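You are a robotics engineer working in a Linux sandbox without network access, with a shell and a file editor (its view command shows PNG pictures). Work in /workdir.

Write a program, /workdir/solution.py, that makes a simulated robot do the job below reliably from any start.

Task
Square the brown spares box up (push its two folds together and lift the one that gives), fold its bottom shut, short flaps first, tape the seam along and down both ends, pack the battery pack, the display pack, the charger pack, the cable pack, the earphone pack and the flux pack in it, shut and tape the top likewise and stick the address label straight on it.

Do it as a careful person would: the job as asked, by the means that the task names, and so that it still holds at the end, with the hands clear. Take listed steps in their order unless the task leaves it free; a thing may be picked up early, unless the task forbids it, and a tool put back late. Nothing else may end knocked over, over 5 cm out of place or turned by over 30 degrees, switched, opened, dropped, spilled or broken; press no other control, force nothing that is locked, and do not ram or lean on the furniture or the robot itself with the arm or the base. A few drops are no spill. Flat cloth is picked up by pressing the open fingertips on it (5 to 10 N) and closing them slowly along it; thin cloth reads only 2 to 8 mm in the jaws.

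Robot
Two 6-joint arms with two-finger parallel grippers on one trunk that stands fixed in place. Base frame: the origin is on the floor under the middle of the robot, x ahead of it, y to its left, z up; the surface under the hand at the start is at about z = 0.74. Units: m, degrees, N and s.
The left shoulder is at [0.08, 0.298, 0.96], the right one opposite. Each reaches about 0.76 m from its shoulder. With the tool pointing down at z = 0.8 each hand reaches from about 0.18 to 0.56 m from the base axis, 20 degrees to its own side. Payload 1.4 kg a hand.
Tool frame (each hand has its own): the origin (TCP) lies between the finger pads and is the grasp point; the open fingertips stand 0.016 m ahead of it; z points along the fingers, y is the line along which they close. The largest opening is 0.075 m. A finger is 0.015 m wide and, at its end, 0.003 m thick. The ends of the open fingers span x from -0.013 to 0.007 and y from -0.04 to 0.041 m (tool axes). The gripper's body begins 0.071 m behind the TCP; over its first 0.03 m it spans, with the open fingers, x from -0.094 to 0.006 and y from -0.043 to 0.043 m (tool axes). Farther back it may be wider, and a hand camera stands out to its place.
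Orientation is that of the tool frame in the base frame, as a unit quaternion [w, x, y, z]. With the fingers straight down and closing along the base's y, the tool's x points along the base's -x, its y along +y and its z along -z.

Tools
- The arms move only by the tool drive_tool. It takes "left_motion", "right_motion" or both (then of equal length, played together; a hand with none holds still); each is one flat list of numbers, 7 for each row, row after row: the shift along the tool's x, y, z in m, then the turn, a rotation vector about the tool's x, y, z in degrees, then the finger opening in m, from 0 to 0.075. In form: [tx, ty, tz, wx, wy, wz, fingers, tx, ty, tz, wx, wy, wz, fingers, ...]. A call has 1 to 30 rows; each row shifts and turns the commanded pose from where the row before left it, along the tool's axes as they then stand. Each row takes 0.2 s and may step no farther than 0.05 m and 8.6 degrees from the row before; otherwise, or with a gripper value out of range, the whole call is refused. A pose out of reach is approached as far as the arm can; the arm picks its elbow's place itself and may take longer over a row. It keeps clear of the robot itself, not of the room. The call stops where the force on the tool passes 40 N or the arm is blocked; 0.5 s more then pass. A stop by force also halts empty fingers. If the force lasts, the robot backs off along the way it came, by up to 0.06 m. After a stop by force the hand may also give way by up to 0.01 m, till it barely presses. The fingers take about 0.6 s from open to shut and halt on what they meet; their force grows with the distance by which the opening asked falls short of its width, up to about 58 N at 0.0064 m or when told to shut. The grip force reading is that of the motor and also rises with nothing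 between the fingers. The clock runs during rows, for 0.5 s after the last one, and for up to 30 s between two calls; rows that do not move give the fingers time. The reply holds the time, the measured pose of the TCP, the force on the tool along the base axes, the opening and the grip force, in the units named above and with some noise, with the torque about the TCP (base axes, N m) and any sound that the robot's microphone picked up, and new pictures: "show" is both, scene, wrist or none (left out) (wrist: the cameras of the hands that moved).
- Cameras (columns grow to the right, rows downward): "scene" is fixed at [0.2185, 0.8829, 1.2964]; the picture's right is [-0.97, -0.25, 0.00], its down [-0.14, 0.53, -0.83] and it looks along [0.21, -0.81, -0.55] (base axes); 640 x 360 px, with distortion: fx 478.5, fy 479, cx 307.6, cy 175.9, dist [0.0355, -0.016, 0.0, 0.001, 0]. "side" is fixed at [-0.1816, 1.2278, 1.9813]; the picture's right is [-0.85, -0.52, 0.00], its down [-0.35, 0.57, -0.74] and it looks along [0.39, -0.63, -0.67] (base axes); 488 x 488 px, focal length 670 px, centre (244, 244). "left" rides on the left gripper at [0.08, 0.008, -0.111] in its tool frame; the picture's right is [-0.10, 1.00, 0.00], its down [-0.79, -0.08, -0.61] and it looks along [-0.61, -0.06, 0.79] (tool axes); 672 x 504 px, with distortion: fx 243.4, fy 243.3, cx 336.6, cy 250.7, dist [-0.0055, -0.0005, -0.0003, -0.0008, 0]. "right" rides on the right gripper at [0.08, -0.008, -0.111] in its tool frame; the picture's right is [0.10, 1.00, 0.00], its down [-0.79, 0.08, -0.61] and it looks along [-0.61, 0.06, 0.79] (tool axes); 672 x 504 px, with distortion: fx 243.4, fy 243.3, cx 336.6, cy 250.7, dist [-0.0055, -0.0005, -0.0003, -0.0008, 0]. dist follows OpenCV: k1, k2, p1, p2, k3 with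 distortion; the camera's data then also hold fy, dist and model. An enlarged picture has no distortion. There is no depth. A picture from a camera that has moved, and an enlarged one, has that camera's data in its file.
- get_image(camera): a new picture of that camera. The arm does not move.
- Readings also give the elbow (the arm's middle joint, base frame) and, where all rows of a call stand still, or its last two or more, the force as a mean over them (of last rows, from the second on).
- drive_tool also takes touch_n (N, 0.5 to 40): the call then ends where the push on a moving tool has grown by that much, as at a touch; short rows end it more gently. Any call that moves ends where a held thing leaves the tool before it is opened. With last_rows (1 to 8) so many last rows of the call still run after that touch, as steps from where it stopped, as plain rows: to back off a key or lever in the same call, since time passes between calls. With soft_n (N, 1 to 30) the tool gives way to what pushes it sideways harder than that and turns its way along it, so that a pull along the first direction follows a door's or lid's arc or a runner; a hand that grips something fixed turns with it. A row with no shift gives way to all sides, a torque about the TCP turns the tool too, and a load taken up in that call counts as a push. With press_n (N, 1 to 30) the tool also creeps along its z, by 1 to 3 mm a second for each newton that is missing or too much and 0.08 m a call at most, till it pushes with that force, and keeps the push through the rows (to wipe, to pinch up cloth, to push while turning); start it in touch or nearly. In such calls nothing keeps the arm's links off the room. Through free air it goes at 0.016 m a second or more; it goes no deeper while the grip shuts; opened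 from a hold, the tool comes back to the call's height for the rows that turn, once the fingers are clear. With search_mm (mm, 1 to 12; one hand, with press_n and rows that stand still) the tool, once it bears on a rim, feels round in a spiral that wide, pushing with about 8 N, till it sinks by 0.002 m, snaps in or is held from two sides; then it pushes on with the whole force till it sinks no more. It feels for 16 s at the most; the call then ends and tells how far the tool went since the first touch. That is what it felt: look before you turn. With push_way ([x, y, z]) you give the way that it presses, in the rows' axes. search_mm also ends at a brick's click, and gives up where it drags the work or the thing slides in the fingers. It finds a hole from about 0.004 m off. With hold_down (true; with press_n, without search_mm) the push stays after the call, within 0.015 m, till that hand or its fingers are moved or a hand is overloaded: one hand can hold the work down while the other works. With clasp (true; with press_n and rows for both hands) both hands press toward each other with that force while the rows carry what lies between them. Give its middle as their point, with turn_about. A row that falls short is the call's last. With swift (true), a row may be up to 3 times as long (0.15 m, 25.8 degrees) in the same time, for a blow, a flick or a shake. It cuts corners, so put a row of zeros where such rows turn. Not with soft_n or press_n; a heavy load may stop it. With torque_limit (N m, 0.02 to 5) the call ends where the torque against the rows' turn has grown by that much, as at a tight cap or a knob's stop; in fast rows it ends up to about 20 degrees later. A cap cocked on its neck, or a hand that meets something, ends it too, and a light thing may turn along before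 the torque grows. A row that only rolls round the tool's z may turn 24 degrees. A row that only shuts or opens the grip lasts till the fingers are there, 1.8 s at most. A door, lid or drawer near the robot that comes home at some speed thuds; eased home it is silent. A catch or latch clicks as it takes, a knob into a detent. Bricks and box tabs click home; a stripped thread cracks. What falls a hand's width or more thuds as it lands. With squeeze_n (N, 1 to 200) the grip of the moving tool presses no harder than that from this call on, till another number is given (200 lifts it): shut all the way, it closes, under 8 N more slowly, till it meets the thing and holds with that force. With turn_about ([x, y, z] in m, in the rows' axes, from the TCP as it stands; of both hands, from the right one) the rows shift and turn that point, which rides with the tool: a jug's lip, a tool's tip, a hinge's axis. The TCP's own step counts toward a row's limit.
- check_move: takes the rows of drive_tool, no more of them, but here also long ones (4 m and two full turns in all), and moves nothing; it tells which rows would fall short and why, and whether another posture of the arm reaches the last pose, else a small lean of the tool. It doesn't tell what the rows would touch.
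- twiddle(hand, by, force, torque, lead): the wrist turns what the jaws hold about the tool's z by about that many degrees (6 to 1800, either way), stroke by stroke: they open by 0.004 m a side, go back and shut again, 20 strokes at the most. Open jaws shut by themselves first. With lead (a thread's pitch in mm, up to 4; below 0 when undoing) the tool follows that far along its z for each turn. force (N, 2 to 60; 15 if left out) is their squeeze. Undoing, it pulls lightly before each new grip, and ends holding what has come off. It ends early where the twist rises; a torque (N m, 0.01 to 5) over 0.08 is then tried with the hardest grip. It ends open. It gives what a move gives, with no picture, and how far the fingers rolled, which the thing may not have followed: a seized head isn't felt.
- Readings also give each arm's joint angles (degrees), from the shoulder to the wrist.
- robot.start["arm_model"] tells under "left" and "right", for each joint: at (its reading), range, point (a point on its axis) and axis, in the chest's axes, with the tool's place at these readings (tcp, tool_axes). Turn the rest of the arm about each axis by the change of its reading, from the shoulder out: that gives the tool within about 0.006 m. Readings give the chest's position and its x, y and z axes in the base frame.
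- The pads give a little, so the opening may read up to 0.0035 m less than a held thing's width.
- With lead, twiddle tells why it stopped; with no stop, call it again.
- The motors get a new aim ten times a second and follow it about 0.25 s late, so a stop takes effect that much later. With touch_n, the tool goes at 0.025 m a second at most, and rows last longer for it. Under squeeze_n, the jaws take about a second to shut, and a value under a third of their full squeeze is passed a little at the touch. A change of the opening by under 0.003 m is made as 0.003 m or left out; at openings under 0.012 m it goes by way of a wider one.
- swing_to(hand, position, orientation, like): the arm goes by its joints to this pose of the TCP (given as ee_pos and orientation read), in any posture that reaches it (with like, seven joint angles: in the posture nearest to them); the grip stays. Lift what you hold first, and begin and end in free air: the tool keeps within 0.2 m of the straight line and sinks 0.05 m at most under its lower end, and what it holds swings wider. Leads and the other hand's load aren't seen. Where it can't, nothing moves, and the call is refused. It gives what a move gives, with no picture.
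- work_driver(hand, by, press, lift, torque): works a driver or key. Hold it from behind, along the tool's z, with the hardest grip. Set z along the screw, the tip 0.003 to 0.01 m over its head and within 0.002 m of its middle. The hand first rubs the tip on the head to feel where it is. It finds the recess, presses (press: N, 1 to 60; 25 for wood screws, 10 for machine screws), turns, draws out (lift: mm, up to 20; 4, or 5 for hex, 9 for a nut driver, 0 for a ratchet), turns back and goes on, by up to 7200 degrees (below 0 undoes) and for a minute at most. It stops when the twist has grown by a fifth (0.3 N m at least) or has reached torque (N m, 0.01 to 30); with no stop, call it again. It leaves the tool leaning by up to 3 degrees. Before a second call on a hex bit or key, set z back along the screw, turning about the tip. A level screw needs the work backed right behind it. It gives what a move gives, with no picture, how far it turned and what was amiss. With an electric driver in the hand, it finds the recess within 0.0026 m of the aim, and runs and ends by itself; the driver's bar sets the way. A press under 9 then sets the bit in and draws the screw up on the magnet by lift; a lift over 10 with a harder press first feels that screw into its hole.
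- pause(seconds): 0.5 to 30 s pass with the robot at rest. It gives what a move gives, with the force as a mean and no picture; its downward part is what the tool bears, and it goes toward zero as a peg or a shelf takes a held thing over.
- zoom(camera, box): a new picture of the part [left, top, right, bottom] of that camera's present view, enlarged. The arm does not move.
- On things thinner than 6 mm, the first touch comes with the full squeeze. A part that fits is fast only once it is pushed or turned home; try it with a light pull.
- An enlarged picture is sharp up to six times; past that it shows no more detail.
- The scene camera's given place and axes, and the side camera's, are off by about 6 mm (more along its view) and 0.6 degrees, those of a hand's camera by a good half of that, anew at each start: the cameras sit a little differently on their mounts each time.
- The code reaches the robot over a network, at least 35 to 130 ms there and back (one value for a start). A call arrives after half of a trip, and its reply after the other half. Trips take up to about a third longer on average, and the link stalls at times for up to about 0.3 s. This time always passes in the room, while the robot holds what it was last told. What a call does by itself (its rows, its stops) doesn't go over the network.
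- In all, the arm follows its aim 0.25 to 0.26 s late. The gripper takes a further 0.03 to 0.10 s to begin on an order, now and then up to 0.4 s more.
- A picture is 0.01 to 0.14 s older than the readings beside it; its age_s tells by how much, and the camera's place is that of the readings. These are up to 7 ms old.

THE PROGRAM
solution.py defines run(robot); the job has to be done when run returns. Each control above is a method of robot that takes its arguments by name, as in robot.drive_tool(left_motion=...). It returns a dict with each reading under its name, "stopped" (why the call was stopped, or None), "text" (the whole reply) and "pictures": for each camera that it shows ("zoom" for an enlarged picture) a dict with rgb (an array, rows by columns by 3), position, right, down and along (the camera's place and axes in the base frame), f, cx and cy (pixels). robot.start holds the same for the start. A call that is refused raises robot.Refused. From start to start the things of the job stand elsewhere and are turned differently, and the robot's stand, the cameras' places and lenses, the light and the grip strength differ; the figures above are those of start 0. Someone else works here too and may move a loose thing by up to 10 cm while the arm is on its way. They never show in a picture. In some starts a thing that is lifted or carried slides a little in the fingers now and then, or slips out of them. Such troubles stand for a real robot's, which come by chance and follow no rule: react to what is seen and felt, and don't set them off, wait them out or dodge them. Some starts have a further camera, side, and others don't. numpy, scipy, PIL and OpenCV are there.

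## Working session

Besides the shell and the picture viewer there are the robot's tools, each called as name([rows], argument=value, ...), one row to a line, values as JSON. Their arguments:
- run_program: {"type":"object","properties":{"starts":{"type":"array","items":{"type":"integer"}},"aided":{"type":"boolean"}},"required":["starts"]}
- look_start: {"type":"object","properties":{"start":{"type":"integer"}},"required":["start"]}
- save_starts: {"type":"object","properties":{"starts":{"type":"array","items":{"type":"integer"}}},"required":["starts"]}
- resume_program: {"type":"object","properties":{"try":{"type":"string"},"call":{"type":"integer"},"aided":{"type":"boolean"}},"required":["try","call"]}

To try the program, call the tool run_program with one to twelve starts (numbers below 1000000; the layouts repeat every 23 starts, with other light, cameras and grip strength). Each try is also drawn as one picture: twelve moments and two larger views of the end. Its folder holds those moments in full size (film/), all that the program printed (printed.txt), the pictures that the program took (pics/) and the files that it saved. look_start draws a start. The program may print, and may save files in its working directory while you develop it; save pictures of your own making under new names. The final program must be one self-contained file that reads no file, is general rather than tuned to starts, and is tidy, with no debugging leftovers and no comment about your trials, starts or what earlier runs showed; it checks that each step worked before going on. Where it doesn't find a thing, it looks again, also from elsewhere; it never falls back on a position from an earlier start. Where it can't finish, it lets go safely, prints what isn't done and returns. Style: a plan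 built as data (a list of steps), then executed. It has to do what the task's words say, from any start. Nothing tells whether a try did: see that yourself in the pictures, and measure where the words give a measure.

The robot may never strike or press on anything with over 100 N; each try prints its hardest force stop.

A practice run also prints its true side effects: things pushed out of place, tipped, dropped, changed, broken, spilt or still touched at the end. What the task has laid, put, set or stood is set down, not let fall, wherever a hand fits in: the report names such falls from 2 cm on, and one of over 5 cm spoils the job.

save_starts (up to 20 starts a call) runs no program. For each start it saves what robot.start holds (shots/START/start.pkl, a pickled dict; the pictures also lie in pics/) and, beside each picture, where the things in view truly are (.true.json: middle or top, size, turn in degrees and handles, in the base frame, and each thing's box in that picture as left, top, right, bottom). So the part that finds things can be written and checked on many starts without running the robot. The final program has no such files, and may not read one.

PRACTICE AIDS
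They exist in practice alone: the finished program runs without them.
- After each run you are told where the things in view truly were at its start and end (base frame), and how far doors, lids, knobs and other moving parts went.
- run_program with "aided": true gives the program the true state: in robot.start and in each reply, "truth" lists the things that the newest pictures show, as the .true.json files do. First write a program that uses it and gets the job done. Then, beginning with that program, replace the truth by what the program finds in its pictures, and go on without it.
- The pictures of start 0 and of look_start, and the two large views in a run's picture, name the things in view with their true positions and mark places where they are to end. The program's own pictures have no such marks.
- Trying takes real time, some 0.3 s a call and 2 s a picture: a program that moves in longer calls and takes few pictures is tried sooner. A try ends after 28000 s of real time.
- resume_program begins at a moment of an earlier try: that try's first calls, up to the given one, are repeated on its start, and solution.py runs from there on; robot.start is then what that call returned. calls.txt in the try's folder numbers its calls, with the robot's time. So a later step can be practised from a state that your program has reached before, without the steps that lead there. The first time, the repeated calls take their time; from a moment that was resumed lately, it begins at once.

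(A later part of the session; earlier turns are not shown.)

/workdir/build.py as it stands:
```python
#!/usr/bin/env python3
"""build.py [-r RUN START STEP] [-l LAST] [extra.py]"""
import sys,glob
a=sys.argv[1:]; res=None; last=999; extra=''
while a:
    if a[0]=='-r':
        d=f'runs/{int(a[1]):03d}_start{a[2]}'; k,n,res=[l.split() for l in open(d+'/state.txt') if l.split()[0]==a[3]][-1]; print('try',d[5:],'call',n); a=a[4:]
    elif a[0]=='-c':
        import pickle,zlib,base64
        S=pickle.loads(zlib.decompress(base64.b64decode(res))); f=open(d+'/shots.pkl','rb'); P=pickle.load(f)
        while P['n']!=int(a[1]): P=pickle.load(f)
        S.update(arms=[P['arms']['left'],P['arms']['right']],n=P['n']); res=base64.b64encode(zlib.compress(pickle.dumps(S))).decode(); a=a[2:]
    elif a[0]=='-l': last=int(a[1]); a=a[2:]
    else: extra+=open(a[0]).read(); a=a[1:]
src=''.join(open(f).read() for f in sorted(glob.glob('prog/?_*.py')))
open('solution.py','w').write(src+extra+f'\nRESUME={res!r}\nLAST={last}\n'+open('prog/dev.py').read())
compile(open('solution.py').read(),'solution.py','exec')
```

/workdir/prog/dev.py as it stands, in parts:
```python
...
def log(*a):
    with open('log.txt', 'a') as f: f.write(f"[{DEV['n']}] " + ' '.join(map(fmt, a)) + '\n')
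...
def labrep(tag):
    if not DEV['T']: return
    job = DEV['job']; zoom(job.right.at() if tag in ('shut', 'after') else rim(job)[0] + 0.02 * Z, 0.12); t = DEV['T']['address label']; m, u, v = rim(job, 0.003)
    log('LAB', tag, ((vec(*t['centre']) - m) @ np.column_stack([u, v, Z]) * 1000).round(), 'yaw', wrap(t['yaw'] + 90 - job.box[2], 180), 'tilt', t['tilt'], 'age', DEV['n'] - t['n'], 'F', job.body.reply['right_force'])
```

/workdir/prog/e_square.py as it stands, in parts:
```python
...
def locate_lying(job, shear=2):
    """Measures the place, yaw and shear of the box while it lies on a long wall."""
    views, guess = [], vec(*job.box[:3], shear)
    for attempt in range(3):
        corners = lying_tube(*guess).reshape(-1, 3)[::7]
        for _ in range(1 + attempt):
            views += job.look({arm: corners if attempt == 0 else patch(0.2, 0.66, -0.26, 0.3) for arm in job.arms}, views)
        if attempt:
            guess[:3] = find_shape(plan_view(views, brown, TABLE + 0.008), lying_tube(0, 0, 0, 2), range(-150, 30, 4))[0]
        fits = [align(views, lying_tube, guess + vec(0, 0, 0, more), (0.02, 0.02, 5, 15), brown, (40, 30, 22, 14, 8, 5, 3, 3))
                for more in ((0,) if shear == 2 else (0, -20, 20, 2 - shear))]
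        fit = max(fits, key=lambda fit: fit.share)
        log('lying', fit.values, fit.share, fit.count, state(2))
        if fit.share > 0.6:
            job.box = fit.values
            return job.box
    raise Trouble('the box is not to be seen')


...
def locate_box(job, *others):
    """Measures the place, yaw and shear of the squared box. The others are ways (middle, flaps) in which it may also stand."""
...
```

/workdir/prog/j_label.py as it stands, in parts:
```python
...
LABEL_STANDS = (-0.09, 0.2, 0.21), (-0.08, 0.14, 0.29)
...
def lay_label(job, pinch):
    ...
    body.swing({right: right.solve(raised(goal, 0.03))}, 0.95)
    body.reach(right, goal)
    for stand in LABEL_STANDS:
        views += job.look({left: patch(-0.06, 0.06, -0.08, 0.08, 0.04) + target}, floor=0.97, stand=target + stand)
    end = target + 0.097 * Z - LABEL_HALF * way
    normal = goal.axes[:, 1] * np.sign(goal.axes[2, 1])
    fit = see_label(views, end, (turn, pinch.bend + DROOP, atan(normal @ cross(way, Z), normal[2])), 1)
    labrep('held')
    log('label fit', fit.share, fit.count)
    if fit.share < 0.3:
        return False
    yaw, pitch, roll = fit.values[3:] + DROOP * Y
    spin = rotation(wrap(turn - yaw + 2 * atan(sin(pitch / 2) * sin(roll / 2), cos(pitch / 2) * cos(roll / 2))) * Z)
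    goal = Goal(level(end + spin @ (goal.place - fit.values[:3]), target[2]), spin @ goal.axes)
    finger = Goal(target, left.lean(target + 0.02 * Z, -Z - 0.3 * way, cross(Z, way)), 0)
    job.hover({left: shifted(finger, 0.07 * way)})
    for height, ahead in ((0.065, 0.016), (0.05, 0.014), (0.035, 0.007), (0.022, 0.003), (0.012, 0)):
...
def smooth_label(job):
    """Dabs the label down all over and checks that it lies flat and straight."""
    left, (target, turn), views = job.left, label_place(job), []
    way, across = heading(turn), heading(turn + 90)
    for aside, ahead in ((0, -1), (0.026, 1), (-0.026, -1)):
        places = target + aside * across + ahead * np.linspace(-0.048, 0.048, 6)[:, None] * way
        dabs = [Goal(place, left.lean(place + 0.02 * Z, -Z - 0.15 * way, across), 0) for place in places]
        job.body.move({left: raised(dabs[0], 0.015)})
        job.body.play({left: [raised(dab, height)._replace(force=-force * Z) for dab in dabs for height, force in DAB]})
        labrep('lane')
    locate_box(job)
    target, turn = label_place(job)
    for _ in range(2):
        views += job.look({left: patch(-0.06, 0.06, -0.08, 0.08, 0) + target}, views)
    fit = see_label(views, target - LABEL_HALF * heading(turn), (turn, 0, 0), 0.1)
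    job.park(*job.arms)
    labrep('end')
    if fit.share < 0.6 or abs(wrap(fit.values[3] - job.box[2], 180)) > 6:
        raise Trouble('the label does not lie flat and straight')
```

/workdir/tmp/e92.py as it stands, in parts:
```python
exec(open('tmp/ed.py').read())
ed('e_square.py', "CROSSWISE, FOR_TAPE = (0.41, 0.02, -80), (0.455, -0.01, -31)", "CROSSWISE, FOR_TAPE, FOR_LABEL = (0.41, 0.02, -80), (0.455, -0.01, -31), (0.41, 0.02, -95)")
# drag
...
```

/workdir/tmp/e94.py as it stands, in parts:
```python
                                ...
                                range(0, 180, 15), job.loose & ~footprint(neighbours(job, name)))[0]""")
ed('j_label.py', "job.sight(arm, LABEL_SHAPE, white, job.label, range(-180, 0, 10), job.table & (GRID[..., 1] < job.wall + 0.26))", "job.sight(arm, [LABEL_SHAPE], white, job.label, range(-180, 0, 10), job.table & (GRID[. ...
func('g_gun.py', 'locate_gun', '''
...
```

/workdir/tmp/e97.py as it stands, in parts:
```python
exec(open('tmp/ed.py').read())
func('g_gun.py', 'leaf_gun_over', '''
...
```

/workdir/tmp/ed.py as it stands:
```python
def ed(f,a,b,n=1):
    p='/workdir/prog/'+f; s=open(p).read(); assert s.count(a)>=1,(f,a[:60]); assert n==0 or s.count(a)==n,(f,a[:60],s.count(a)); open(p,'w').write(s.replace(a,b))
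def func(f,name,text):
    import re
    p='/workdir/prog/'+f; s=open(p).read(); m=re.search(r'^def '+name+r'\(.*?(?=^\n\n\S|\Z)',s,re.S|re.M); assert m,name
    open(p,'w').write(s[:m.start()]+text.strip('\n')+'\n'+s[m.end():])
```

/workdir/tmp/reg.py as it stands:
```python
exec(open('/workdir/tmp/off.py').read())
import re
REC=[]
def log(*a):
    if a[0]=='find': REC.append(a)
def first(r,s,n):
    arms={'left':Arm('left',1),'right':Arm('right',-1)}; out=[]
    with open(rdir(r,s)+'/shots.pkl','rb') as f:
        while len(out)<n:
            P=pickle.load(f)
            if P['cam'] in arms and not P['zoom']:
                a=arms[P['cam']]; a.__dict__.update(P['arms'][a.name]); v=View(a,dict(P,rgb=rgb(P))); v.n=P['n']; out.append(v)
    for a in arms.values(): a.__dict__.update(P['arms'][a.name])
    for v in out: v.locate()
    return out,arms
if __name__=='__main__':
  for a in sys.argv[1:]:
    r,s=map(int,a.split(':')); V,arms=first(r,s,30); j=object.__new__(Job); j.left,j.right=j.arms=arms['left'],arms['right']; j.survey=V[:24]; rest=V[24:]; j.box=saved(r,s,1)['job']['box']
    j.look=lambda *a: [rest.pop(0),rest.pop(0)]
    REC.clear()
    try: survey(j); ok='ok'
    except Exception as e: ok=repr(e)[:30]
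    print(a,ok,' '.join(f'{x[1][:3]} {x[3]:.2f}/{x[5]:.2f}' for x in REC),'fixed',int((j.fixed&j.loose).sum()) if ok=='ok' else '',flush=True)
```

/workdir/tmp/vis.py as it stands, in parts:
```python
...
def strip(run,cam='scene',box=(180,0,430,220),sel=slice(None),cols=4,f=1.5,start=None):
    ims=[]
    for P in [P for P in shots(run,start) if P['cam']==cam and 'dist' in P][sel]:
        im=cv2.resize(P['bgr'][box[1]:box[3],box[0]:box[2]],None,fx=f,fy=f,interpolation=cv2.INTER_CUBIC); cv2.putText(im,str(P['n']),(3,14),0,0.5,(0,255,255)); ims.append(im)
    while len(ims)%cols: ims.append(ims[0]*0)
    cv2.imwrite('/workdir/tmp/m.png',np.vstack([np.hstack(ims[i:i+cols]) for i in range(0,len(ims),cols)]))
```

```bash
cd /workdir && cat > tmp/mine.py <<'E'
import glob,re,sys,numpy as np,collections
D=collections.defaultdict(list)
num=r'-?[\d.]+(?:e-?\d+)?'
for f in sorted(sum((glob.glob(f'runs/{int(r):03d}_*/log.txt') for r in sys.argv[1:]),[])):
    tag=':'.join(re.findall(r'(\d+)_start(\d+)',f)[0]); step=0; cnt=collections.Counter()
    for l in open(f):
        m=re.match(r'\[(\d+)\] (\S+) ?(.*)',l)
        if not m: continue
        k,rest=m[2],m[3]; N=[float(x) for x in re.findall(num,rest) if x.strip('.-')]
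        w=f'{tag}/{step}'
        if k=='====': step=int(N[0])
        elif k=='lying': D['lying .6'].append((N[4],w))
        elif k=='standing': D['standing .6'].append((max(float(x) for x in re.findall(num,re.findall(r'[\[(](.*?)[\])]',rest)[1])),w))
        elif k=='grip' and rest.startswith('['): D['grip .5'].append((N[4],w))
        elif k=='close': D['close .45'].append((N[6],w))
        elif k=='find' and step>1 and N[3]>0.15 and N[7]>np.interp(N[3],(.45,.65),(.6,.4)): D['find '+rest.split()[0]].append((N[7],w))
        elif k=='bare': D['bare'].append((1-N[1]/max(N[0],1),w))
        elif k=='fine': D['fine'].append((N[8],w))
        elif k=='label': D['label'].append((N[0],w))
        if k in ('shoved','dragged','MISSED','BLOCKED','FAULT','most','stood','more','clear','carry'): cnt[k,step]+=1
        if re.match(r'F\d+',k): D['crack -F'].append((-int(k[1:]),w))
    for (k,s),c in cnt.items(): D['count '+k].append((-c,f'{tag}/{s}'))
for k,v in sorted(D.items()):
    v.sort(); print(k,len(v),'med %.2f'%v[len(v)//2][0],' '.join(f'{a:.2g}@{b}' for a,b in v[:7]))
E
python3 tmp/mine.py 99 103 106
```

```text
bare 368 med 1.00 0@099:66/13 0@103:112/14 0@103:92/14 0@103:95/12 0@106:121/17 0@106:125/2 0@106:133/12
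close .45 141 med 0.90 0.67@106:136/24 0.68@103:114/22 0.71@106:125/9 0.72@099:53/24 0.73@103:95/22 0.76@103:95/24 0.77@103:111/6
count FAULT 1 med -1.00 -1@103:111/22
count MISSED 19 med -1.00 -3@099:54/17 -1@099:53/16 -1@099:53/2 -1@099:60/16 -1@099:66/13 -1@103:103/15 -1@103:111/13
count carry 69 med -1.00 -2@103:95/24 -1@099:48/24 -1@099:48/6 -1@099:51/24 -1@099:51/6 -1@099:53/24 -1@099:53/6
count clear 35 med -2.00 -6@103:114/2 -5@099:53/2 -5@106:130/2 -4@099:61/2 -3@099:48/2 -3@099:51/2 -3@103:108/2
count dragged 43 med -1.00 -4@099:55/13 -4@103:114/2 -3@099:56/12 -2@099:48/2 -2@099:51/2 -2@099:53/2 -2@106:125/12
count more 34 med -3.00 -3@099:48/19 -3@099:51/19 -3@099:53/19 -3@099:54/19 -3@099:55/19 -3@099:56/19 -3@099:58/19
count most 34 med -1.00 -1@099:48/3 -1@099:51/3 -1@099:53/3 -1@099:54/3 -1@099:55/3 -1@099:56/3 -1@099:58/3
count shoved 203 med -2.00 -4@099:51/20 -4@099:55/20 -4@099:58/20 -4@103:108/20 -4@106:134/20 -2@099:48/10 -2@099:48/11
count stood 34 med -1.00 -1@099:48/4 -1@099:51/4 -1@099:53/4 -1@099:54/4 -1@099:55/4 -1@099:56/4 -1@099:58/4
crack -F 119 med -16.00 -22@099:48/3 -22@099:55/3 -22@099:56/3 -22@099:59/3 -22@099:60/3 -22@099:73/3 -22@103:103/3
find black 59 med 0.90 0.72@103:112/13 0.75@099:54/2 0.76@103:92/2 0.76@106:135/13 0.76@099:61/13 0.76@103:93/13 0.77@103:108/13
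find blue 77 med 0.92 0.68@099:54/2 0.69@106:121/2 0.69@103:103/12 0.73@103:110/12 0.77@099:60/12 0.78@103:92/12 0.78@103:112/12
find green 77 med 0.95 0.8@106:136/2 0.81@106:132/16 0.82@106:135/16 0.82@099:55/16 0.83@099:60/2 0.84@106:132/2 0.84@106:134/16
find orange 74 med 0.95 0.68@103:103/15 0.68@106:127/2 0.72@106:125/15 0.73@106:121/15 0.78@099:58/2 0.8@099:60/15 0.81@099:59/15
find purple 85 med 0.96 0.73@106:125/17 0.77@106:121/17 0.79@106:121/17 0.81@106:130/17 0.81@099:48/2 0.82@099:54/17 0.82@103:110/17
find scarlet 244 med 0.92 0.73@103:109/24 0.76@106:134/24 0.76@106:134/6 0.76@103:93/24 0.78@099:53/22 0.79@099:56/24 0.79@106:125/24
find white 121 med 1.00 0.81@106:125/2 0.82@099:55/25 0.82@106:121/14 0.85@099:51/14 0.89@103:108/25 0.92@103:112/2 0.93@106:125/2
fine 36 med 0.84 0.79@099:73/0 0.8@106:133/0 0.81@103:95/0 0.81@099:53/0 0.81@099:54/0 0.81@106:121/0 0.82@103:103/0
grip .5 545 med 0.97 0.22@103:114/22 0.51@099:54/9 0.55@106:130/22 0.55@099:56/9 0.56@106:132/9 0.56@106:130/22 0.58@106:130/22
label 47 med 0.44 0.42@103:114/26 0.42@099:73/26 0.42@103:98/26 0.42@099:61/26 0.42@103:113/26 0.43@103:93/26 0.43@099:48/26
lying .6 145 med 0.88 0.73@106:133/3 0.74@099:59/3 0.74@106:128/3 0.75@099:66/3 0.76@103:103/3 0.76@103:109/3 0.76@099:53/3
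standing .6 754 med 0.82 0.66@099:48/7 0.66@103:113/5 0.66@106:136/5 0.68@099:56/22 0.68@099:73/7 0.68@106:136/7 0.69@106:132/7
```

```bash
cd /workdir && grep "\] gun \[" runs/106_start130/log.txt | sed -n '1p;$p' | cut -c1-100; grep -B2 "\] grip \[.*\] 0\.5[0-9]" runs/106_start130/log.txt | cut -c1-110 | head -12
python3 - <<'E'
exec(open('tmp/ed.py').read())
ed('e_square.py','''        if fit.share > 0.6:
            job.box = fit.values
''','''        if fit.share > 0.6 - 0.04 * attempt:
            job.box = fit.values
''')
ed('e_square.py','''        if fit.share > 0.6:
            job.box, (job''','''        if fit.share > 0.6 - 0.03 * attempt:
            job.box, (job''')
ed('j_label.py','''    labrep('end')
''','''    labrep('end')
    log('labelend', fit.share, fit.values, job.box)
''')
ed('j_label.py',"log('label fit',","log('labelfit',")
E
sed -i "s/elif k=='label': D\['label'\].append((N\[0\],w))/elif k in ('labelfit','labelend'): D[k].append((N[0],w))/" tmp/mine.py
./build.py; df -h . | tail -1
```

```text
[299] gun [0.3734 -0.3061 23.15] 0 {}
[1096] gun [0.3756 -0.3061 23.26] 0 {}
[974] side 0 lean 0 at [123 -18] miss [1 -0] N 5.5 [2.2 -0.6] 
[975] side 0 lean 0 at [124 -12] miss [-0 -0] N 5.5 [2.4 -0.8] rip
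[976] grip [13.94 -0.0008108 -0.00038 0.0005593] 0.5455 30 0.0219
--
[994] press l tip [0.47 0.039 0.842] e [1 1 1] F (-2.5 1.1 10.7) g 0
[995] press l tip [0.47 0.039 0.839] e [1 2 -2] F (-0.7 1.8 21.3) g 0
[996] grip [13.95 -0.001464 -0.0004668 0.0002594] 0.5636 31 0.0219
--
[1001] side 90 lean 24 at [-12 16] miss [0 1] N 5.5 [0.4 -0.9] rip
[1002] side 90 lean 29 at [-22 16] miss [-0 1] N 5.5 [0.3 -0.8] rip
[1003] grip [13.72 -0.001694 -0.0005851 0.0003619] 0.5818 32 0.0219
/dev/vda        252G   20G   63G  24% /
```

run_program(starts=[121,127,129,137,138,139,140,141,142,143,144,145])

```text
start 121: the program ran to its end; ended at 1657 s after 1121 calls; force stops 0; side effects: none; picture: runs/107_start121/film.png
truly, at the start (base frame, m): brown spares box middle [0.329, 0.084, 0.742], turned -84.0 degrees; battery pack middle [0.324, 0.257, 0.751], turned 23.0 degrees; brown spares box inside top [0.287, 0.079, 0.818], turned -84.0 degrees; display pack middle [0.634, 0.257, 0.752], turned -13.0 degrees; charger pack middle [0.438, 0.337, 0.758], turned 54.0 degrees; cable pack middle [0.312, 0.376, 0.754], turned -175.0 degrees; earphone pack middle [0.23, 0.302, 0.755], turned 36.0 degrees; flux pack middle [0.498, 0.174, 0.756], turned -80.0 degrees; address label middle [0.579, -0.451, 0.815], turned -86.0 degrees; brown spares box back bottom flap middle [0.258, -0.074, 0.751], turned to 0.0 degrees (shut 90.0, open 0.0); brown spares box back wall middle [0.344, -0.065, 0.751], turned to 178.0 degrees (shut 90.0, open 0.0); brown spares box front bottom flap middle [0.243, 0.075, 0.742], turned to 0.0 degrees (shut 90.0, open 0.0); brown spares box left bottom flap middle [0.243, 0.11, 0.748], turned to 0.0 degrees (shut 90.0, open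 0.0); brown spares box left wall middle [0.325, 0.119, 0.748], turned to 2.0 degrees (shut 90.0, open 0.0); brown spares box back top flap middle [0.43, -0.057, 0.751], turned to 0.0 degrees (shut 90.0, open 0.0); brown spares box front top flap middle [0.415, 0.093, 0.742], turned to 0.0 degrees (shut 90.0, open 0.0)
truly, at the end (base frame, m): brown spares box middle [0.49, 0.012, 0.79], turned -94.0 degrees; battery pack middle [0.447, -0.053, 0.758], turned -94.0 degrees; brown spares box inside top [0.414, 0.017, 0.748], turned -94.0 degrees; display pack middle [0.452, 0.015, 0.756], turned 86.0 degrees; charger pack middle [0.382, 0.025, 0.761], turned 85.0 degrees; cable pack middle [0.448, 0.017, 0.782], turned -94.0 degrees; earphone pack middle [0.369, -0.046, 0.762], turned 85.0 degrees; flux pack middle [0.367, 0.026, 0.795], turned -4.0 degrees; address label middle [0.434, 0.015, 0.84], turned -3.0 degrees; red tape gun middle [0.365, -0.304, 0.769], turned 5.0 degrees; brown spares box left top flap middle [0.419, 0.09, 0.832], turned to 93.7 degrees (shut 90.0, open 0.0); brown spares box left wall middle [0.421, 0.128, 0.79], turned to 89.0 degrees (shut 90.0, open 0.0); brown spares box right top flap middle [0.408, -0.057, 0.834], turned to 90.0 degrees (shut 90.0, open 0.0); brown spares box right wall middle [0.406, -0.095, 0.79], turned to 89.0 degrees (shut 90.0, open 0.0); brown spares box back top flap middle [0.375, 0.018, 0.838], turned to 90.2 degrees (shut 90.0, open 0.0); brown spares box back wall middle [0.337, 0.02, 0.79], turned to 91.0 degrees (shut 90.0, open 0.0)
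truly, parts that move: brown spares box back bottom flap turns from 90 (shut) to 0 (open) degrees: 0 at the start, -15.9 to 90.5 on the way, 90 at the end; brown spares box back wall turns from 90 (shut) to 0 (open) degrees: 178 at the start, 45 to 178 on the way, 91 at the end; brown spares box front bottom flap turns from 90 (shut) to 0 (open) degrees: 0 at the start, -1.5 to 90.4 on the way, 90 at the end; brown spares box left bottom flap turns from 90 (shut) to 0 (open) degrees: 0 at the start, 0 to 155.2 on the way, 90.8 at the end; brown spares box left wall turns from 90 (shut) to 0 (open) degrees: 2 at the start, 2 to 135 on the way, 89 at the end; brown spares box back top flap turns from 90 (shut) to 0 (open) degrees: 0 at the start, -1 to 90.5 on the way, 90.2 at the end; brown spares box front top flap turns from 90 (shut) to 0 (open) degrees: 0 at the start, -0.3 to 90.4 on the way, 90.3 at the end; brown spares box left top flap turns from 90 (shut) to 0 (open) degrees: 0 at the start, 0 to 154.5 on the way, 93.7 at the end
The box is packed, taped and labelled.

start 127: the program ran to its end; ended at 1628 s after 1121 calls; force stops 0; side effects: none; picture: runs/107_start127/film.png
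truly, at the start (base frame, m): brown spares box middle [0.317, 0.166, 0.742], turned -85.0 degrees; battery pack middle [0.385, 0.516, 0.751], turned 157.0 degrees; brown spares box inside top [0.275, 0.163, 0.818], turned -85.0 degrees; display pack middle [0.605, 0.454, 0.752], turned -148.0 degrees; charger pack middle [0.411, 0.372, 0.758], turned 83.0 degrees; cable pack middle [0.555, 0.154, 0.754], turned -22.0 degrees; earphone pack middle [0.569, 0.302, 0.755], turned 152.0 degrees; flux pack middle [0.527, 0.069, 0.756], turned 2.0 degrees; address label middle [0.509, -0.354, 0.815], turned -93.0 degrees; brown spares box back bottom flap middle [0.244, 0.01, 0.751], turned to 0.0 degrees (shut 90.0, open 0.0); brown spares box back wall middle [0.33, 0.017, 0.751], turned to 178.0 degrees (shut 90.0, open 0.0); brown spares box back top flap middle [0.416, 0.025, 0.751], turned to 0.0 degrees (shut 90.0, open 0.0); brown spares box left wall middle [0.314, 0.201, 0.748], turned to 2.0 degrees (shut 90.0, open 0.0); brown spares box front bottom flap middle [0.231, 0.159, 0.742], turned to 0.0 degrees (shut 90.0, open 0.0); brown spares box left bottom flap middle [0.232, 0.194, 0.748], turned to 0.0 degrees (shut 90.0, open 0.0); brown spares box left top flap middle [0.396, 0.209, 0.748], turned to 0.0 degrees (shut 90.0, open 0.0)
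truly, at the end (base frame, m): brown spares box middle [0.484, 0.013, 0.79], turned -93.0 degrees; battery pack middle [0.442, -0.052, 0.758], turned -93.0 degrees; brown spares box inside top [0.408, 0.018, 0.748], turned -93.0 degrees; display pack middle [0.447, 0.017, 0.756], turned 86.0 degrees; charger pack middle [0.369, 0.03, 0.761], turned 85.0 degrees; cable pack middle [0.442, 0.02, 0.782], turned -94.0 degrees; earphone pack middle [0.361, -0.051, 0.762], turned -96.0 degrees; flux pack middle [0.361, 0.03, 0.795], turned -4.0 degrees; address label middle [0.431, 0.018, 0.84], turned -5.0 degrees; brown spares box left top flap middle [0.412, 0.09, 0.832], turned to 93.3 degrees (shut 90.0, open 0.0); brown spares box left wall middle [0.414, 0.128, 0.79], turned to 88.9 degrees (shut 90.0, open 0.0); brown spares box right top flap middle [0.402, -0.057, 0.834], turned to 90.0 degrees (shut 90.0, open 0.0); brown spares box right wall middle [0.401, -0.095, 0.79], turned to 88.9 degrees (shut 90.0, open 0.0); brown spares box back top flap middle [0.369, 0.017, 0.838], turned to 90.2 degrees (shut 90.0, open 0.0); red tape gun middle [0.49, -0.197, 0.769], turned 6.0 degrees; label feeder middle [0.535, -0.355, 0.777], turned -93.0 degrees
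truly, parts that move: brown spares box back bottom flap turns from 90 (shut) to 0 (open) degrees: 0 at the start, -17.2 to 90.5 on the way, 90 at the end; brown spares box back wall turns from 90 (shut) to 0 (open) degrees: 178 at the start, 45 to 178 on the way, 91.1 at the end; brown spares box back top flap turns from 90 (shut) to 0 (open) degrees: 0 at the start, -0.8 to 90.4 on the way, 90.2 at the end; brown spares box left wall turns from 90 (shut) to 0 (open) degrees: 2 at the start, 2 to 135 on the way, 88.9 at the end; brown spares box front bottom flap turns from 90 (shut) to 0 (open) degrees: 0 at the start, -1.5 to 90.4 on the way, 90 at the end; brown spares box left bottom flap turns from 90 (shut) to 0 (open) degrees: 0 at the start, 0 to 154.4 on the way, 90.4 at the end; brown spares box left top flap turns from 90 (shut) to 0 (open) degrees: 0 at the start, 0 to 153.9 on the way, 93.3 at the end; brown spares box right wall turns from 90 (shut) to 0 (open) degrees: 2 at the start, 2 to 135 on the way, 88.9 at the end
The box is packed, taped and labelled.

start 129: the program ran to its end; ended at 1733 s after 1116 calls; force stops 0; side effects: none; picture: runs/107_start129/film.png
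truly, at the start (base frame, m): brown spares box middle [0.488, 0.125, 0.742], turned -71.0 degrees; battery pack middle [0.342, 0.348, 0.751], turned 138.0 degrees; brown spares box inside top [0.448, 0.111, 0.818], turned -71.0 degrees; display pack middle [0.436, 0.552, 0.752], turned -14.0 degrees; charger pack middle [0.562, 0.31, 0.758], turned 115.0 degrees; cable pack middle [0.7, 0.348, 0.754], turned -23.0 degrees; earphone pack middle [0.658, 0.217, 0.755], turned -105.0 degrees; flux pack middle [0.465, 0.403, 0.756], turned 120.0 degrees; address label middle [0.717, -0.316, 0.815], turned -119.0 degrees; brown spares box front bottom flap middle [0.406, 0.097, 0.742], turned to 0.0 degrees (shut 90.0, open 0.0); brown spares box back bottom flap middle [0.455, -0.045, 0.751], turned to 0.0 degrees (shut 90.0, open 0.0); brown spares box left bottom flap middle [0.399, 0.132, 0.748], turned to 0.0 degrees (shut 90.0, open 0.0); brown spares box right bottom flap middle [0.47, -0.077, 0.744], turned to -0.0 degrees (shut 90.0, open 0.0); brown spares box left wall middle [0.477, 0.158, 0.748], turned to 2.0 degrees (shut 90.0, open 0.0); brown spares box back wall middle [0.537, -0.017, 0.751], turned to 178.0 degrees (shut 90.0, open 0.0); red tape gun middle [0.487, -0.201, 0.769], turned 0.0 degrees
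truly, at the end (base frame, m): brown spares box middle [0.488, 0.018, 0.79], turned -94.0 degrees; battery pack middle [0.444, -0.051, 0.758], turned -94.0 degrees; brown spares box inside top [0.411, 0.023, 0.748], turned -94.0 degrees; display pack middle [0.446, 0.018, 0.756], turned 87.0 degrees; charger pack middle [0.37, 0.03, 0.761], turned 86.0 degrees; cable pack middle [0.441, 0.021, 0.782], turned 86.0 degrees; earphone pack middle [0.36, -0.043, 0.762], turned -95.0 degrees; flux pack middle [0.357, 0.03, 0.795], turned 176.0 degrees; address label middle [0.435, 0.021, 0.84], turned -6.0 degrees; brown spares box left top flap middle [0.416, 0.096, 0.832], turned to 93.4 degrees (shut 90.0, open 0.0); brown spares box left wall middle [0.418, 0.134, 0.79], turned to 88.9 degrees (shut 90.0, open 0.0); brown spares box right top flap middle [0.405, -0.051, 0.834], turned to 90.0 degrees (shut 90.0, open 0.0); brown spares box right wall middle [0.403, -0.089, 0.79], turned to 88.9 degrees (shut 90.0, open 0.0); brown spares box back top flap middle [0.372, 0.023, 0.838], turned to 90.3 degrees (shut 90.0, open 0.0); red tape gun middle [0.489, -0.201, 0.769], turned 0.0 degrees; brown spares box back wall middle [0.334, 0.026, 0.79], turned to 91.1 degrees (shut 90.0, open 0.0)
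truly, parts that move: brown spares box front bottom flap turns from 90 (shut) to 0 (open) degrees: 0 at the start, 0 to 90.4 on the way, 90 at the end; brown spares box back bottom flap turns from 90 (shut) to 0 (open) degrees: 0 at the start, -18.6 to 90.5 on the way, 90 at the end; brown spares box left bottom flap turns from 90 (shut) to 0 (open) degrees: 0 at the start, 0 to 154.2 on the way, 90.2 at the end; brown spares box right bottom flap turns from 90 (shut) to 0 (open) degrees: -0 at the start, -0 to 154.2 on the way, 89.8 at the end; brown spares box left wall turns from 90 (shut) to 0 (open) degrees: 2 at the start, 2 to 135 on the way, 88.9 at the end; brown spares box back wall turns from 90 (shut) to 0 (open) degrees: 178 at the start, 45 to 178 on the way, 91.1 at the end; brown spares box left top flap turns from 90 (shut) to 0 (open) degrees: 0 at the start, 0 to 154 on the way, 93.4 at the end; brown spares box front top flap turns from 90 (shut) to 0 (open) degrees: 0 at the start, -0.5 to 90.5 on the way, 90.3 at the end
The box is packed, taped and labelled.

start 137: the program ran to its end; ended at 1780 s after 1185 calls; force stops 0; side effects: none; picture: runs/107_start137/film.png
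truly, at the start (base frame, m): brown spares box middle [0.46, 0.005, 0.742], turned -90.0 degrees; battery pack middle [0.604, 0.322, 0.751], turned 67.0 degrees; brown spares box inside top [0.418, 0.005, 0.818], turned -90.0 degrees; display pack middle [0.375, 0.304, 0.752], turned 9.0 degrees; charger pack middle [0.541, 0.175, 0.758], turned -10.0 degrees; cable pack middle [0.619, 0.228, 0.754], turned -87.0 degrees; earphone pack middle [0.63, -0.141, 0.755], turned 52.0 degrees; flux pack middle [0.638, 0.062, 0.756], turned -4.0 degrees; address label middle [0.595, -0.497, 0.815], turned -90.0 degrees; brown spares box back bottom flap middle [0.374, -0.145, 0.751], turned to 0.0 degrees (shut 90.0, open 0.0); brown spares box front bottom flap middle [0.374, 0.005, 0.742], turned to 0.0 degrees (shut 90.0, open 0.0); brown spares box back wall middle [0.46, -0.145, 0.751], turned to 178.0 degrees (shut 90.0, open 0.0); brown spares box left bottom flap middle [0.378, 0.04, 0.748], turned to 0.0 degrees (shut 90.0, open 0.0); brown spares box left wall middle [0.46, 0.04, 0.748], turned to 2.0 degrees (shut 90.0, open 0.0); brown spares box back top flap middle [0.546, -0.145, 0.751], turned to 0.0 degrees (shut 90.0, open 0.0); brown spares box left top flap middle [0.542, 0.04, 0.748], turned to 0.0 degrees (shut 90.0, open 0.0)
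truly, at the end (base frame, m): brown spares box middle [0.497, 0.01, 0.79], turned -95.0 degrees; battery pack middle [0.452, -0.058, 0.758], turned -96.0 degrees; brown spares box inside top [0.421, 0.017, 0.748], turned -95.0 degrees; display pack middle [0.458, 0.011, 0.756], turned -95.0 degrees; charger pack middle [0.377, 0.028, 0.761], turned -95.0 degrees; cable pack middle [0.453, 0.015, 0.782], turned 86.0 degrees; earphone pack middle [0.377, -0.047, 0.762], turned 85.0 degrees; flux pack middle [0.382, 0.026, 0.795], turned -5.0 degrees; address label middle [0.443, 0.013, 0.84], turned -5.0 degrees; brown spares box left top flap middle [0.427, 0.089, 0.832], turned to 93.2 degrees (shut 90.0, open 0.0); brown spares box left wall middle [0.43, 0.127, 0.79], turned to 89.0 degrees (shut 90.0, open 0.0); brown spares box right top flap middle [0.413, -0.058, 0.834], turned to 90.0 degrees (shut 90.0, open 0.0); brown spares box right wall middle [0.411, -0.096, 0.79], turned to 89.0 degrees (shut 90.0, open 0.0); red tape gun middle [0.485, -0.353, 0.769], turned 1.0 degrees; brown spares box back top flap middle [0.382, 0.018, 0.838], turned to 90.3 degrees (shut 90.0, open 0.0); brown spares box back wall middle [0.344, 0.021, 0.79], turned to 91.0 degrees (shut 90.0, open 0.0)
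truly, parts that move: brown spares box back bottom flap turns from 90 (shut) to 0 (open) degrees: 0 at the start, -17.7 to 90.5 on the way, 90 at the end; brown spares box front bottom flap turns from 90 (shut) to 0 (open) degrees: 0 at the start, -0.5 to 90.4 on the way, 90 at the end; brown spares box back wall turns from 90 (shut) to 0 (open) degrees: 178 at the start, 45 to 178 on the way, 91 at the end; brown spares box left bottom flap turns from 90 (shut) to 0 (open) degrees: 0 at the start, 0 to 155 on the way, 90.7 at the end; brown spares box left wall turns from 90 (shut) to 0 (open) degrees: 2 at the start, 2 to 135 on the way, 89 at the end; brown spares box back top flap turns from 90 (shut) to 0 (open) degrees: 0 at the start, -1 to 90.5 on the way, 90.3 at the end; brown spares box left top flap turns from 90 (shut) to 0 (open) degrees: 0 at the start, 0 to 153.8 on the way, 93.2 at the end; brown spares box right top flap turns from 90 (shut) to 0 (open) degrees: -0 at the start, -0 to 137.8 on the way, 90 at the end
The box is packed, taped and labelled.

start 138: the program ran to its end; ended at 1589 s after 1103 calls; force stops 0; side effects: none; picture: runs/107_start138/film.png
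truly, at the start (base frame, m): brown spares box middle [0.38, 0.088, 0.742], turned -88.0 degrees; battery pack middle [0.638, 0.177, 0.751], turned 23.0 degrees; brown spares box inside top [0.337, 0.086, 0.818], turned -88.0 degrees; display pack middle [0.36, 0.274, 0.752], turned -154.0 degrees; charger pack middle [0.541, 0.328, 0.758], turned 38.0 degrees; cable pack middle [0.631, 0.374, 0.754], turned -170.0 degrees; earphone pack middle [0.352, 0.425, 0.755], turned 172.0 degrees; flux pack middle [0.45, 0.366, 0.756], turned -152.0 degrees; address label middle [0.606, -0.405, 0.815], turned -83.0 degrees; brown spares box back bottom flap middle [0.3, -0.066, 0.751], turned to 0.0 degrees (shut 90.0, open 0.0); brown spares box back wall middle [0.386, -0.062, 0.751], turned to 178.0 degrees (shut 90.0, open 0.0); brown spares box front bottom flap middle [0.293, 0.084, 0.742], turned to 0.0 degrees (shut 90.0, open 0.0); brown spares box left bottom flap middle [0.296, 0.119, 0.748], turned to 0.0 degrees (shut 90.0, open 0.0); brown spares box left wall middle [0.378, 0.123, 0.748], turned to 2.0 degrees (shut 90.0, open 0.0); brown spares box back top flap middle [0.472, -0.058, 0.751], turned to 0.0 degrees (shut 90.0, open 0.0); rubber keypad middle [0.461, 0.725, 0.775], turned -90.0 degrees
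truly, at the end (base frame, m): brown spares box middle [0.49, 0.02, 0.79], turned -93.0 degrees; battery pack middle [0.448, -0.05, 0.758], turned -93.0 degrees; brown spares box inside top [0.413, 0.023, 0.748], turned -93.0 degrees; display pack middle [0.453, 0.022, 0.756], turned 89.0 degrees; charger pack middle [0.378, 0.032, 0.761], turned 86.0 degrees; cable pack middle [0.447, 0.025, 0.782], turned 87.0 degrees; address label middle [0.436, 0.023, 0.84], turned -1.0 degrees; brown spares box left top flap middle [0.417, 0.096, 0.832], turned to 93.2 degrees (shut 90.0, open 0.0); brown spares box left wall middle [0.419, 0.134, 0.79], turned to 89.0 degrees (shut 90.0, open 0.0); brown spares box right top flap middle [0.409, -0.051, 0.834], turned to 90.0 degrees (shut 90.0, open 0.0); brown spares box right wall middle [0.407, -0.089, 0.79], turned to 89.0 degrees (shut 90.0, open 0.0); red tape gun middle [0.469, -0.233, 0.769], turned 0.0 degrees; brown spares box back top flap middle [0.374, 0.023, 0.838], turned to 90.2 degrees (shut 90.0, open 0.0); brown spares box back wall middle [0.336, 0.025, 0.79], turned to 91.0 degrees (shut 90.0, open 0.0); brown spares box left bottom flap middle [0.417, 0.096, 0.746], turned to 90.4 degrees (shut 90.0, open 0.0); brown spares box front top flap middle [0.452, 0.021, 0.838], turned to 90.3 degrees (shut 90.0, open 0.0)
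truly, parts that move: brown spares box back bottom flap turns from 90 (shut) to 0 (open) degrees: 0 at the start, -18.2 to 90.5 on the way, 90 at the end; brown spares box back wall turns from 90 (shut) to 0 (open) degrees: 178 at the start, 45 to 178 on the way, 91 at the end; brown spares box front bottom flap turns from 90 (shut) to 0 (open) degrees: 0 at the start, -2 to 90.4 on the way, 90 at the end; brown spares box left bottom flap turns from 90 (shut) to 0 (open) degrees: 0 at the start, 0 to 154.5 on the way, 90.4 at the end; brown spares box left wall turns from 90 (shut) to 0 (open) degrees: 2 at the start, 2 to 135 on the way, 89 at the end; brown spares box back top flap turns from 90 (shut) to 0 (open) degrees: 0 at the start, -0.5 to 90.5 on the way, 90.2 at the end; brown spares box right top flap turns from 90 (shut) to 0 (open) degrees: -0 at the start, -0 to 137.7 on the way, 90 at the end; brown spares box left top flap turns from 90 (shut) to 0 (open) degrees: 0 at the start, 0 to 153.7 on the way, 93.2 at the end
The box is packed, taped and labelled.

start 139: the program ran to its end; ended at 1653 s after 1083 calls; force stops 0; side effects: none; picture: runs/107_start139/film.png
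truly, at the start (base frame, m): brown spares box middle [0.335, 0.049, 0.742], turned -59.0 degrees; battery pack middle [0.255, 0.259, 0.751], turned -80.0 degrees; brown spares box inside top [0.299, 0.027, 0.818], turned -59.0 degrees; display pack middle [0.601, 0.361, 0.752], turned -164.0 degrees; charger pack middle [0.236, 0.429, 0.758], turned 9.0 degrees; cable pack middle [0.5, 0.32, 0.754], turned -74.0 degrees; earphone pack middle [0.471, 0.246, 0.755], turned 88.0 degrees; flux pack middle [0.352, 0.361, 0.756], turned 103.0 degrees; address label middle [0.488, -0.451, 0.815], turned -92.0 degrees; brown spares box front bottom flap middle [0.261, 0.004, 0.742], turned to 0.0 degrees (shut 90.0, open 0.0); brown spares box left bottom flap middle [0.246, 0.036, 0.748], turned to 0.0 degrees (shut 90.0, open 0.0); brown spares box back bottom flap middle [0.339, -0.124, 0.751], turned to 0.0 degrees (shut 90.0, open 0.0); brown spares box left wall middle [0.317, 0.079, 0.748], turned to 2.0 degrees (shut 90.0, open 0.0); brown spares box back wall middle [0.413, -0.079, 0.751], turned to 178.0 degrees (shut 90.0, open 0.0); brown spares box left top flap middle [0.387, 0.121, 0.748], turned to 0.0 degrees (shut 90.0, open 0.0); brown spares box front top flap middle [0.409, 0.093, 0.742], turned to 0.0 degrees (shut 90.0, open 0.0)
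truly, at the end (base frame, m): brown spares box middle [0.485, 0.009, 0.79], turned -94.0 degrees; battery pack middle [0.442, -0.058, 0.758], turned 86.0 degrees; brown spares box inside top [0.409, 0.014, 0.748], turned -94.0 degrees; display pack middle [0.447, 0.012, 0.756], turned 87.0 degrees; charger pack middle [0.367, 0.024, 0.761], turned -93.0 degrees; cable pack middle [0.444, 0.015, 0.781], turned 87.0 degrees; earphone pack middle [0.359, -0.047, 0.762], turned 84.0 degrees; flux pack middle [0.358, 0.023, 0.795], turned 86.0 degrees; address label middle [0.433, 0.014, 0.84], turned -6.0 degrees; brown spares box left top flap middle [0.414, 0.086, 0.832], turned to 93.0 degrees (shut 90.0, open 0.0); brown spares box left wall middle [0.415, 0.124, 0.79], turned to 89.0 degrees (shut 90.0, open 0.0); brown spares box right top flap middle [0.403, -0.061, 0.834], turned to 90.0 degrees (shut 90.0, open 0.0); red tape gun middle [0.455, -0.286, 0.769], turned -6.0 degrees; brown spares box right wall middle [0.401, -0.099, 0.79], turned to 89.0 degrees (shut 90.0, open 0.0); brown spares box back top flap middle [0.37, 0.014, 0.838], turned to 90.2 degrees (shut 90.0, open 0.0); brown spares box back wall middle [0.332, 0.016, 0.79], turned to 91.0 degrees (shut 90.0, open 0.0)
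truly, parts that move: brown spares box front bottom flap turns from 90 (shut) to 0 (open) degrees: 0 at the start, -0.5 to 90.4 on the way, 90 at the end; brown spares box left bottom flap turns from 90 (shut) to 0 (open) degrees: 0 at the start, 0 to 154.7 on the way, 90.5 at the end; brown spares box back bottom flap turns from 90 (shut) to 0 (open) degrees: 0 at the start, -18.8 to 90.5 on the way, 90 at the end; brown spares box left wall turns from 90 (shut) to 0 (open) degrees: 2 at the start, 2 to 135 on the way, 89 at the end; brown spares box back wall turns from 90 (shut) to 0 (open) degrees: 178 at the start, 45 to 178 on the way, 91 at the end; brown spares box left top flap turns from 90 (shut) to 0 (open) degrees: 0 at the start, 0 to 153.5 on the way, 93 at the end; brown spares box front top flap turns from 90 (shut) to 0 (open) degrees: 0 at the start, -0.4 to 90.5 on the way, 90.3 at the end; brown spares box back top flap turns from 90 (shut) to 0 (open) degrees: 0 at the start, -1.1 to 90.4 on the way, 90.2 at the end
The box is packed, taped and labelled.

start 140: the program ran to its end; ended at 1925 s after 1260 calls; force stops 0; side effects: none; picture: runs/107_start140/film.png
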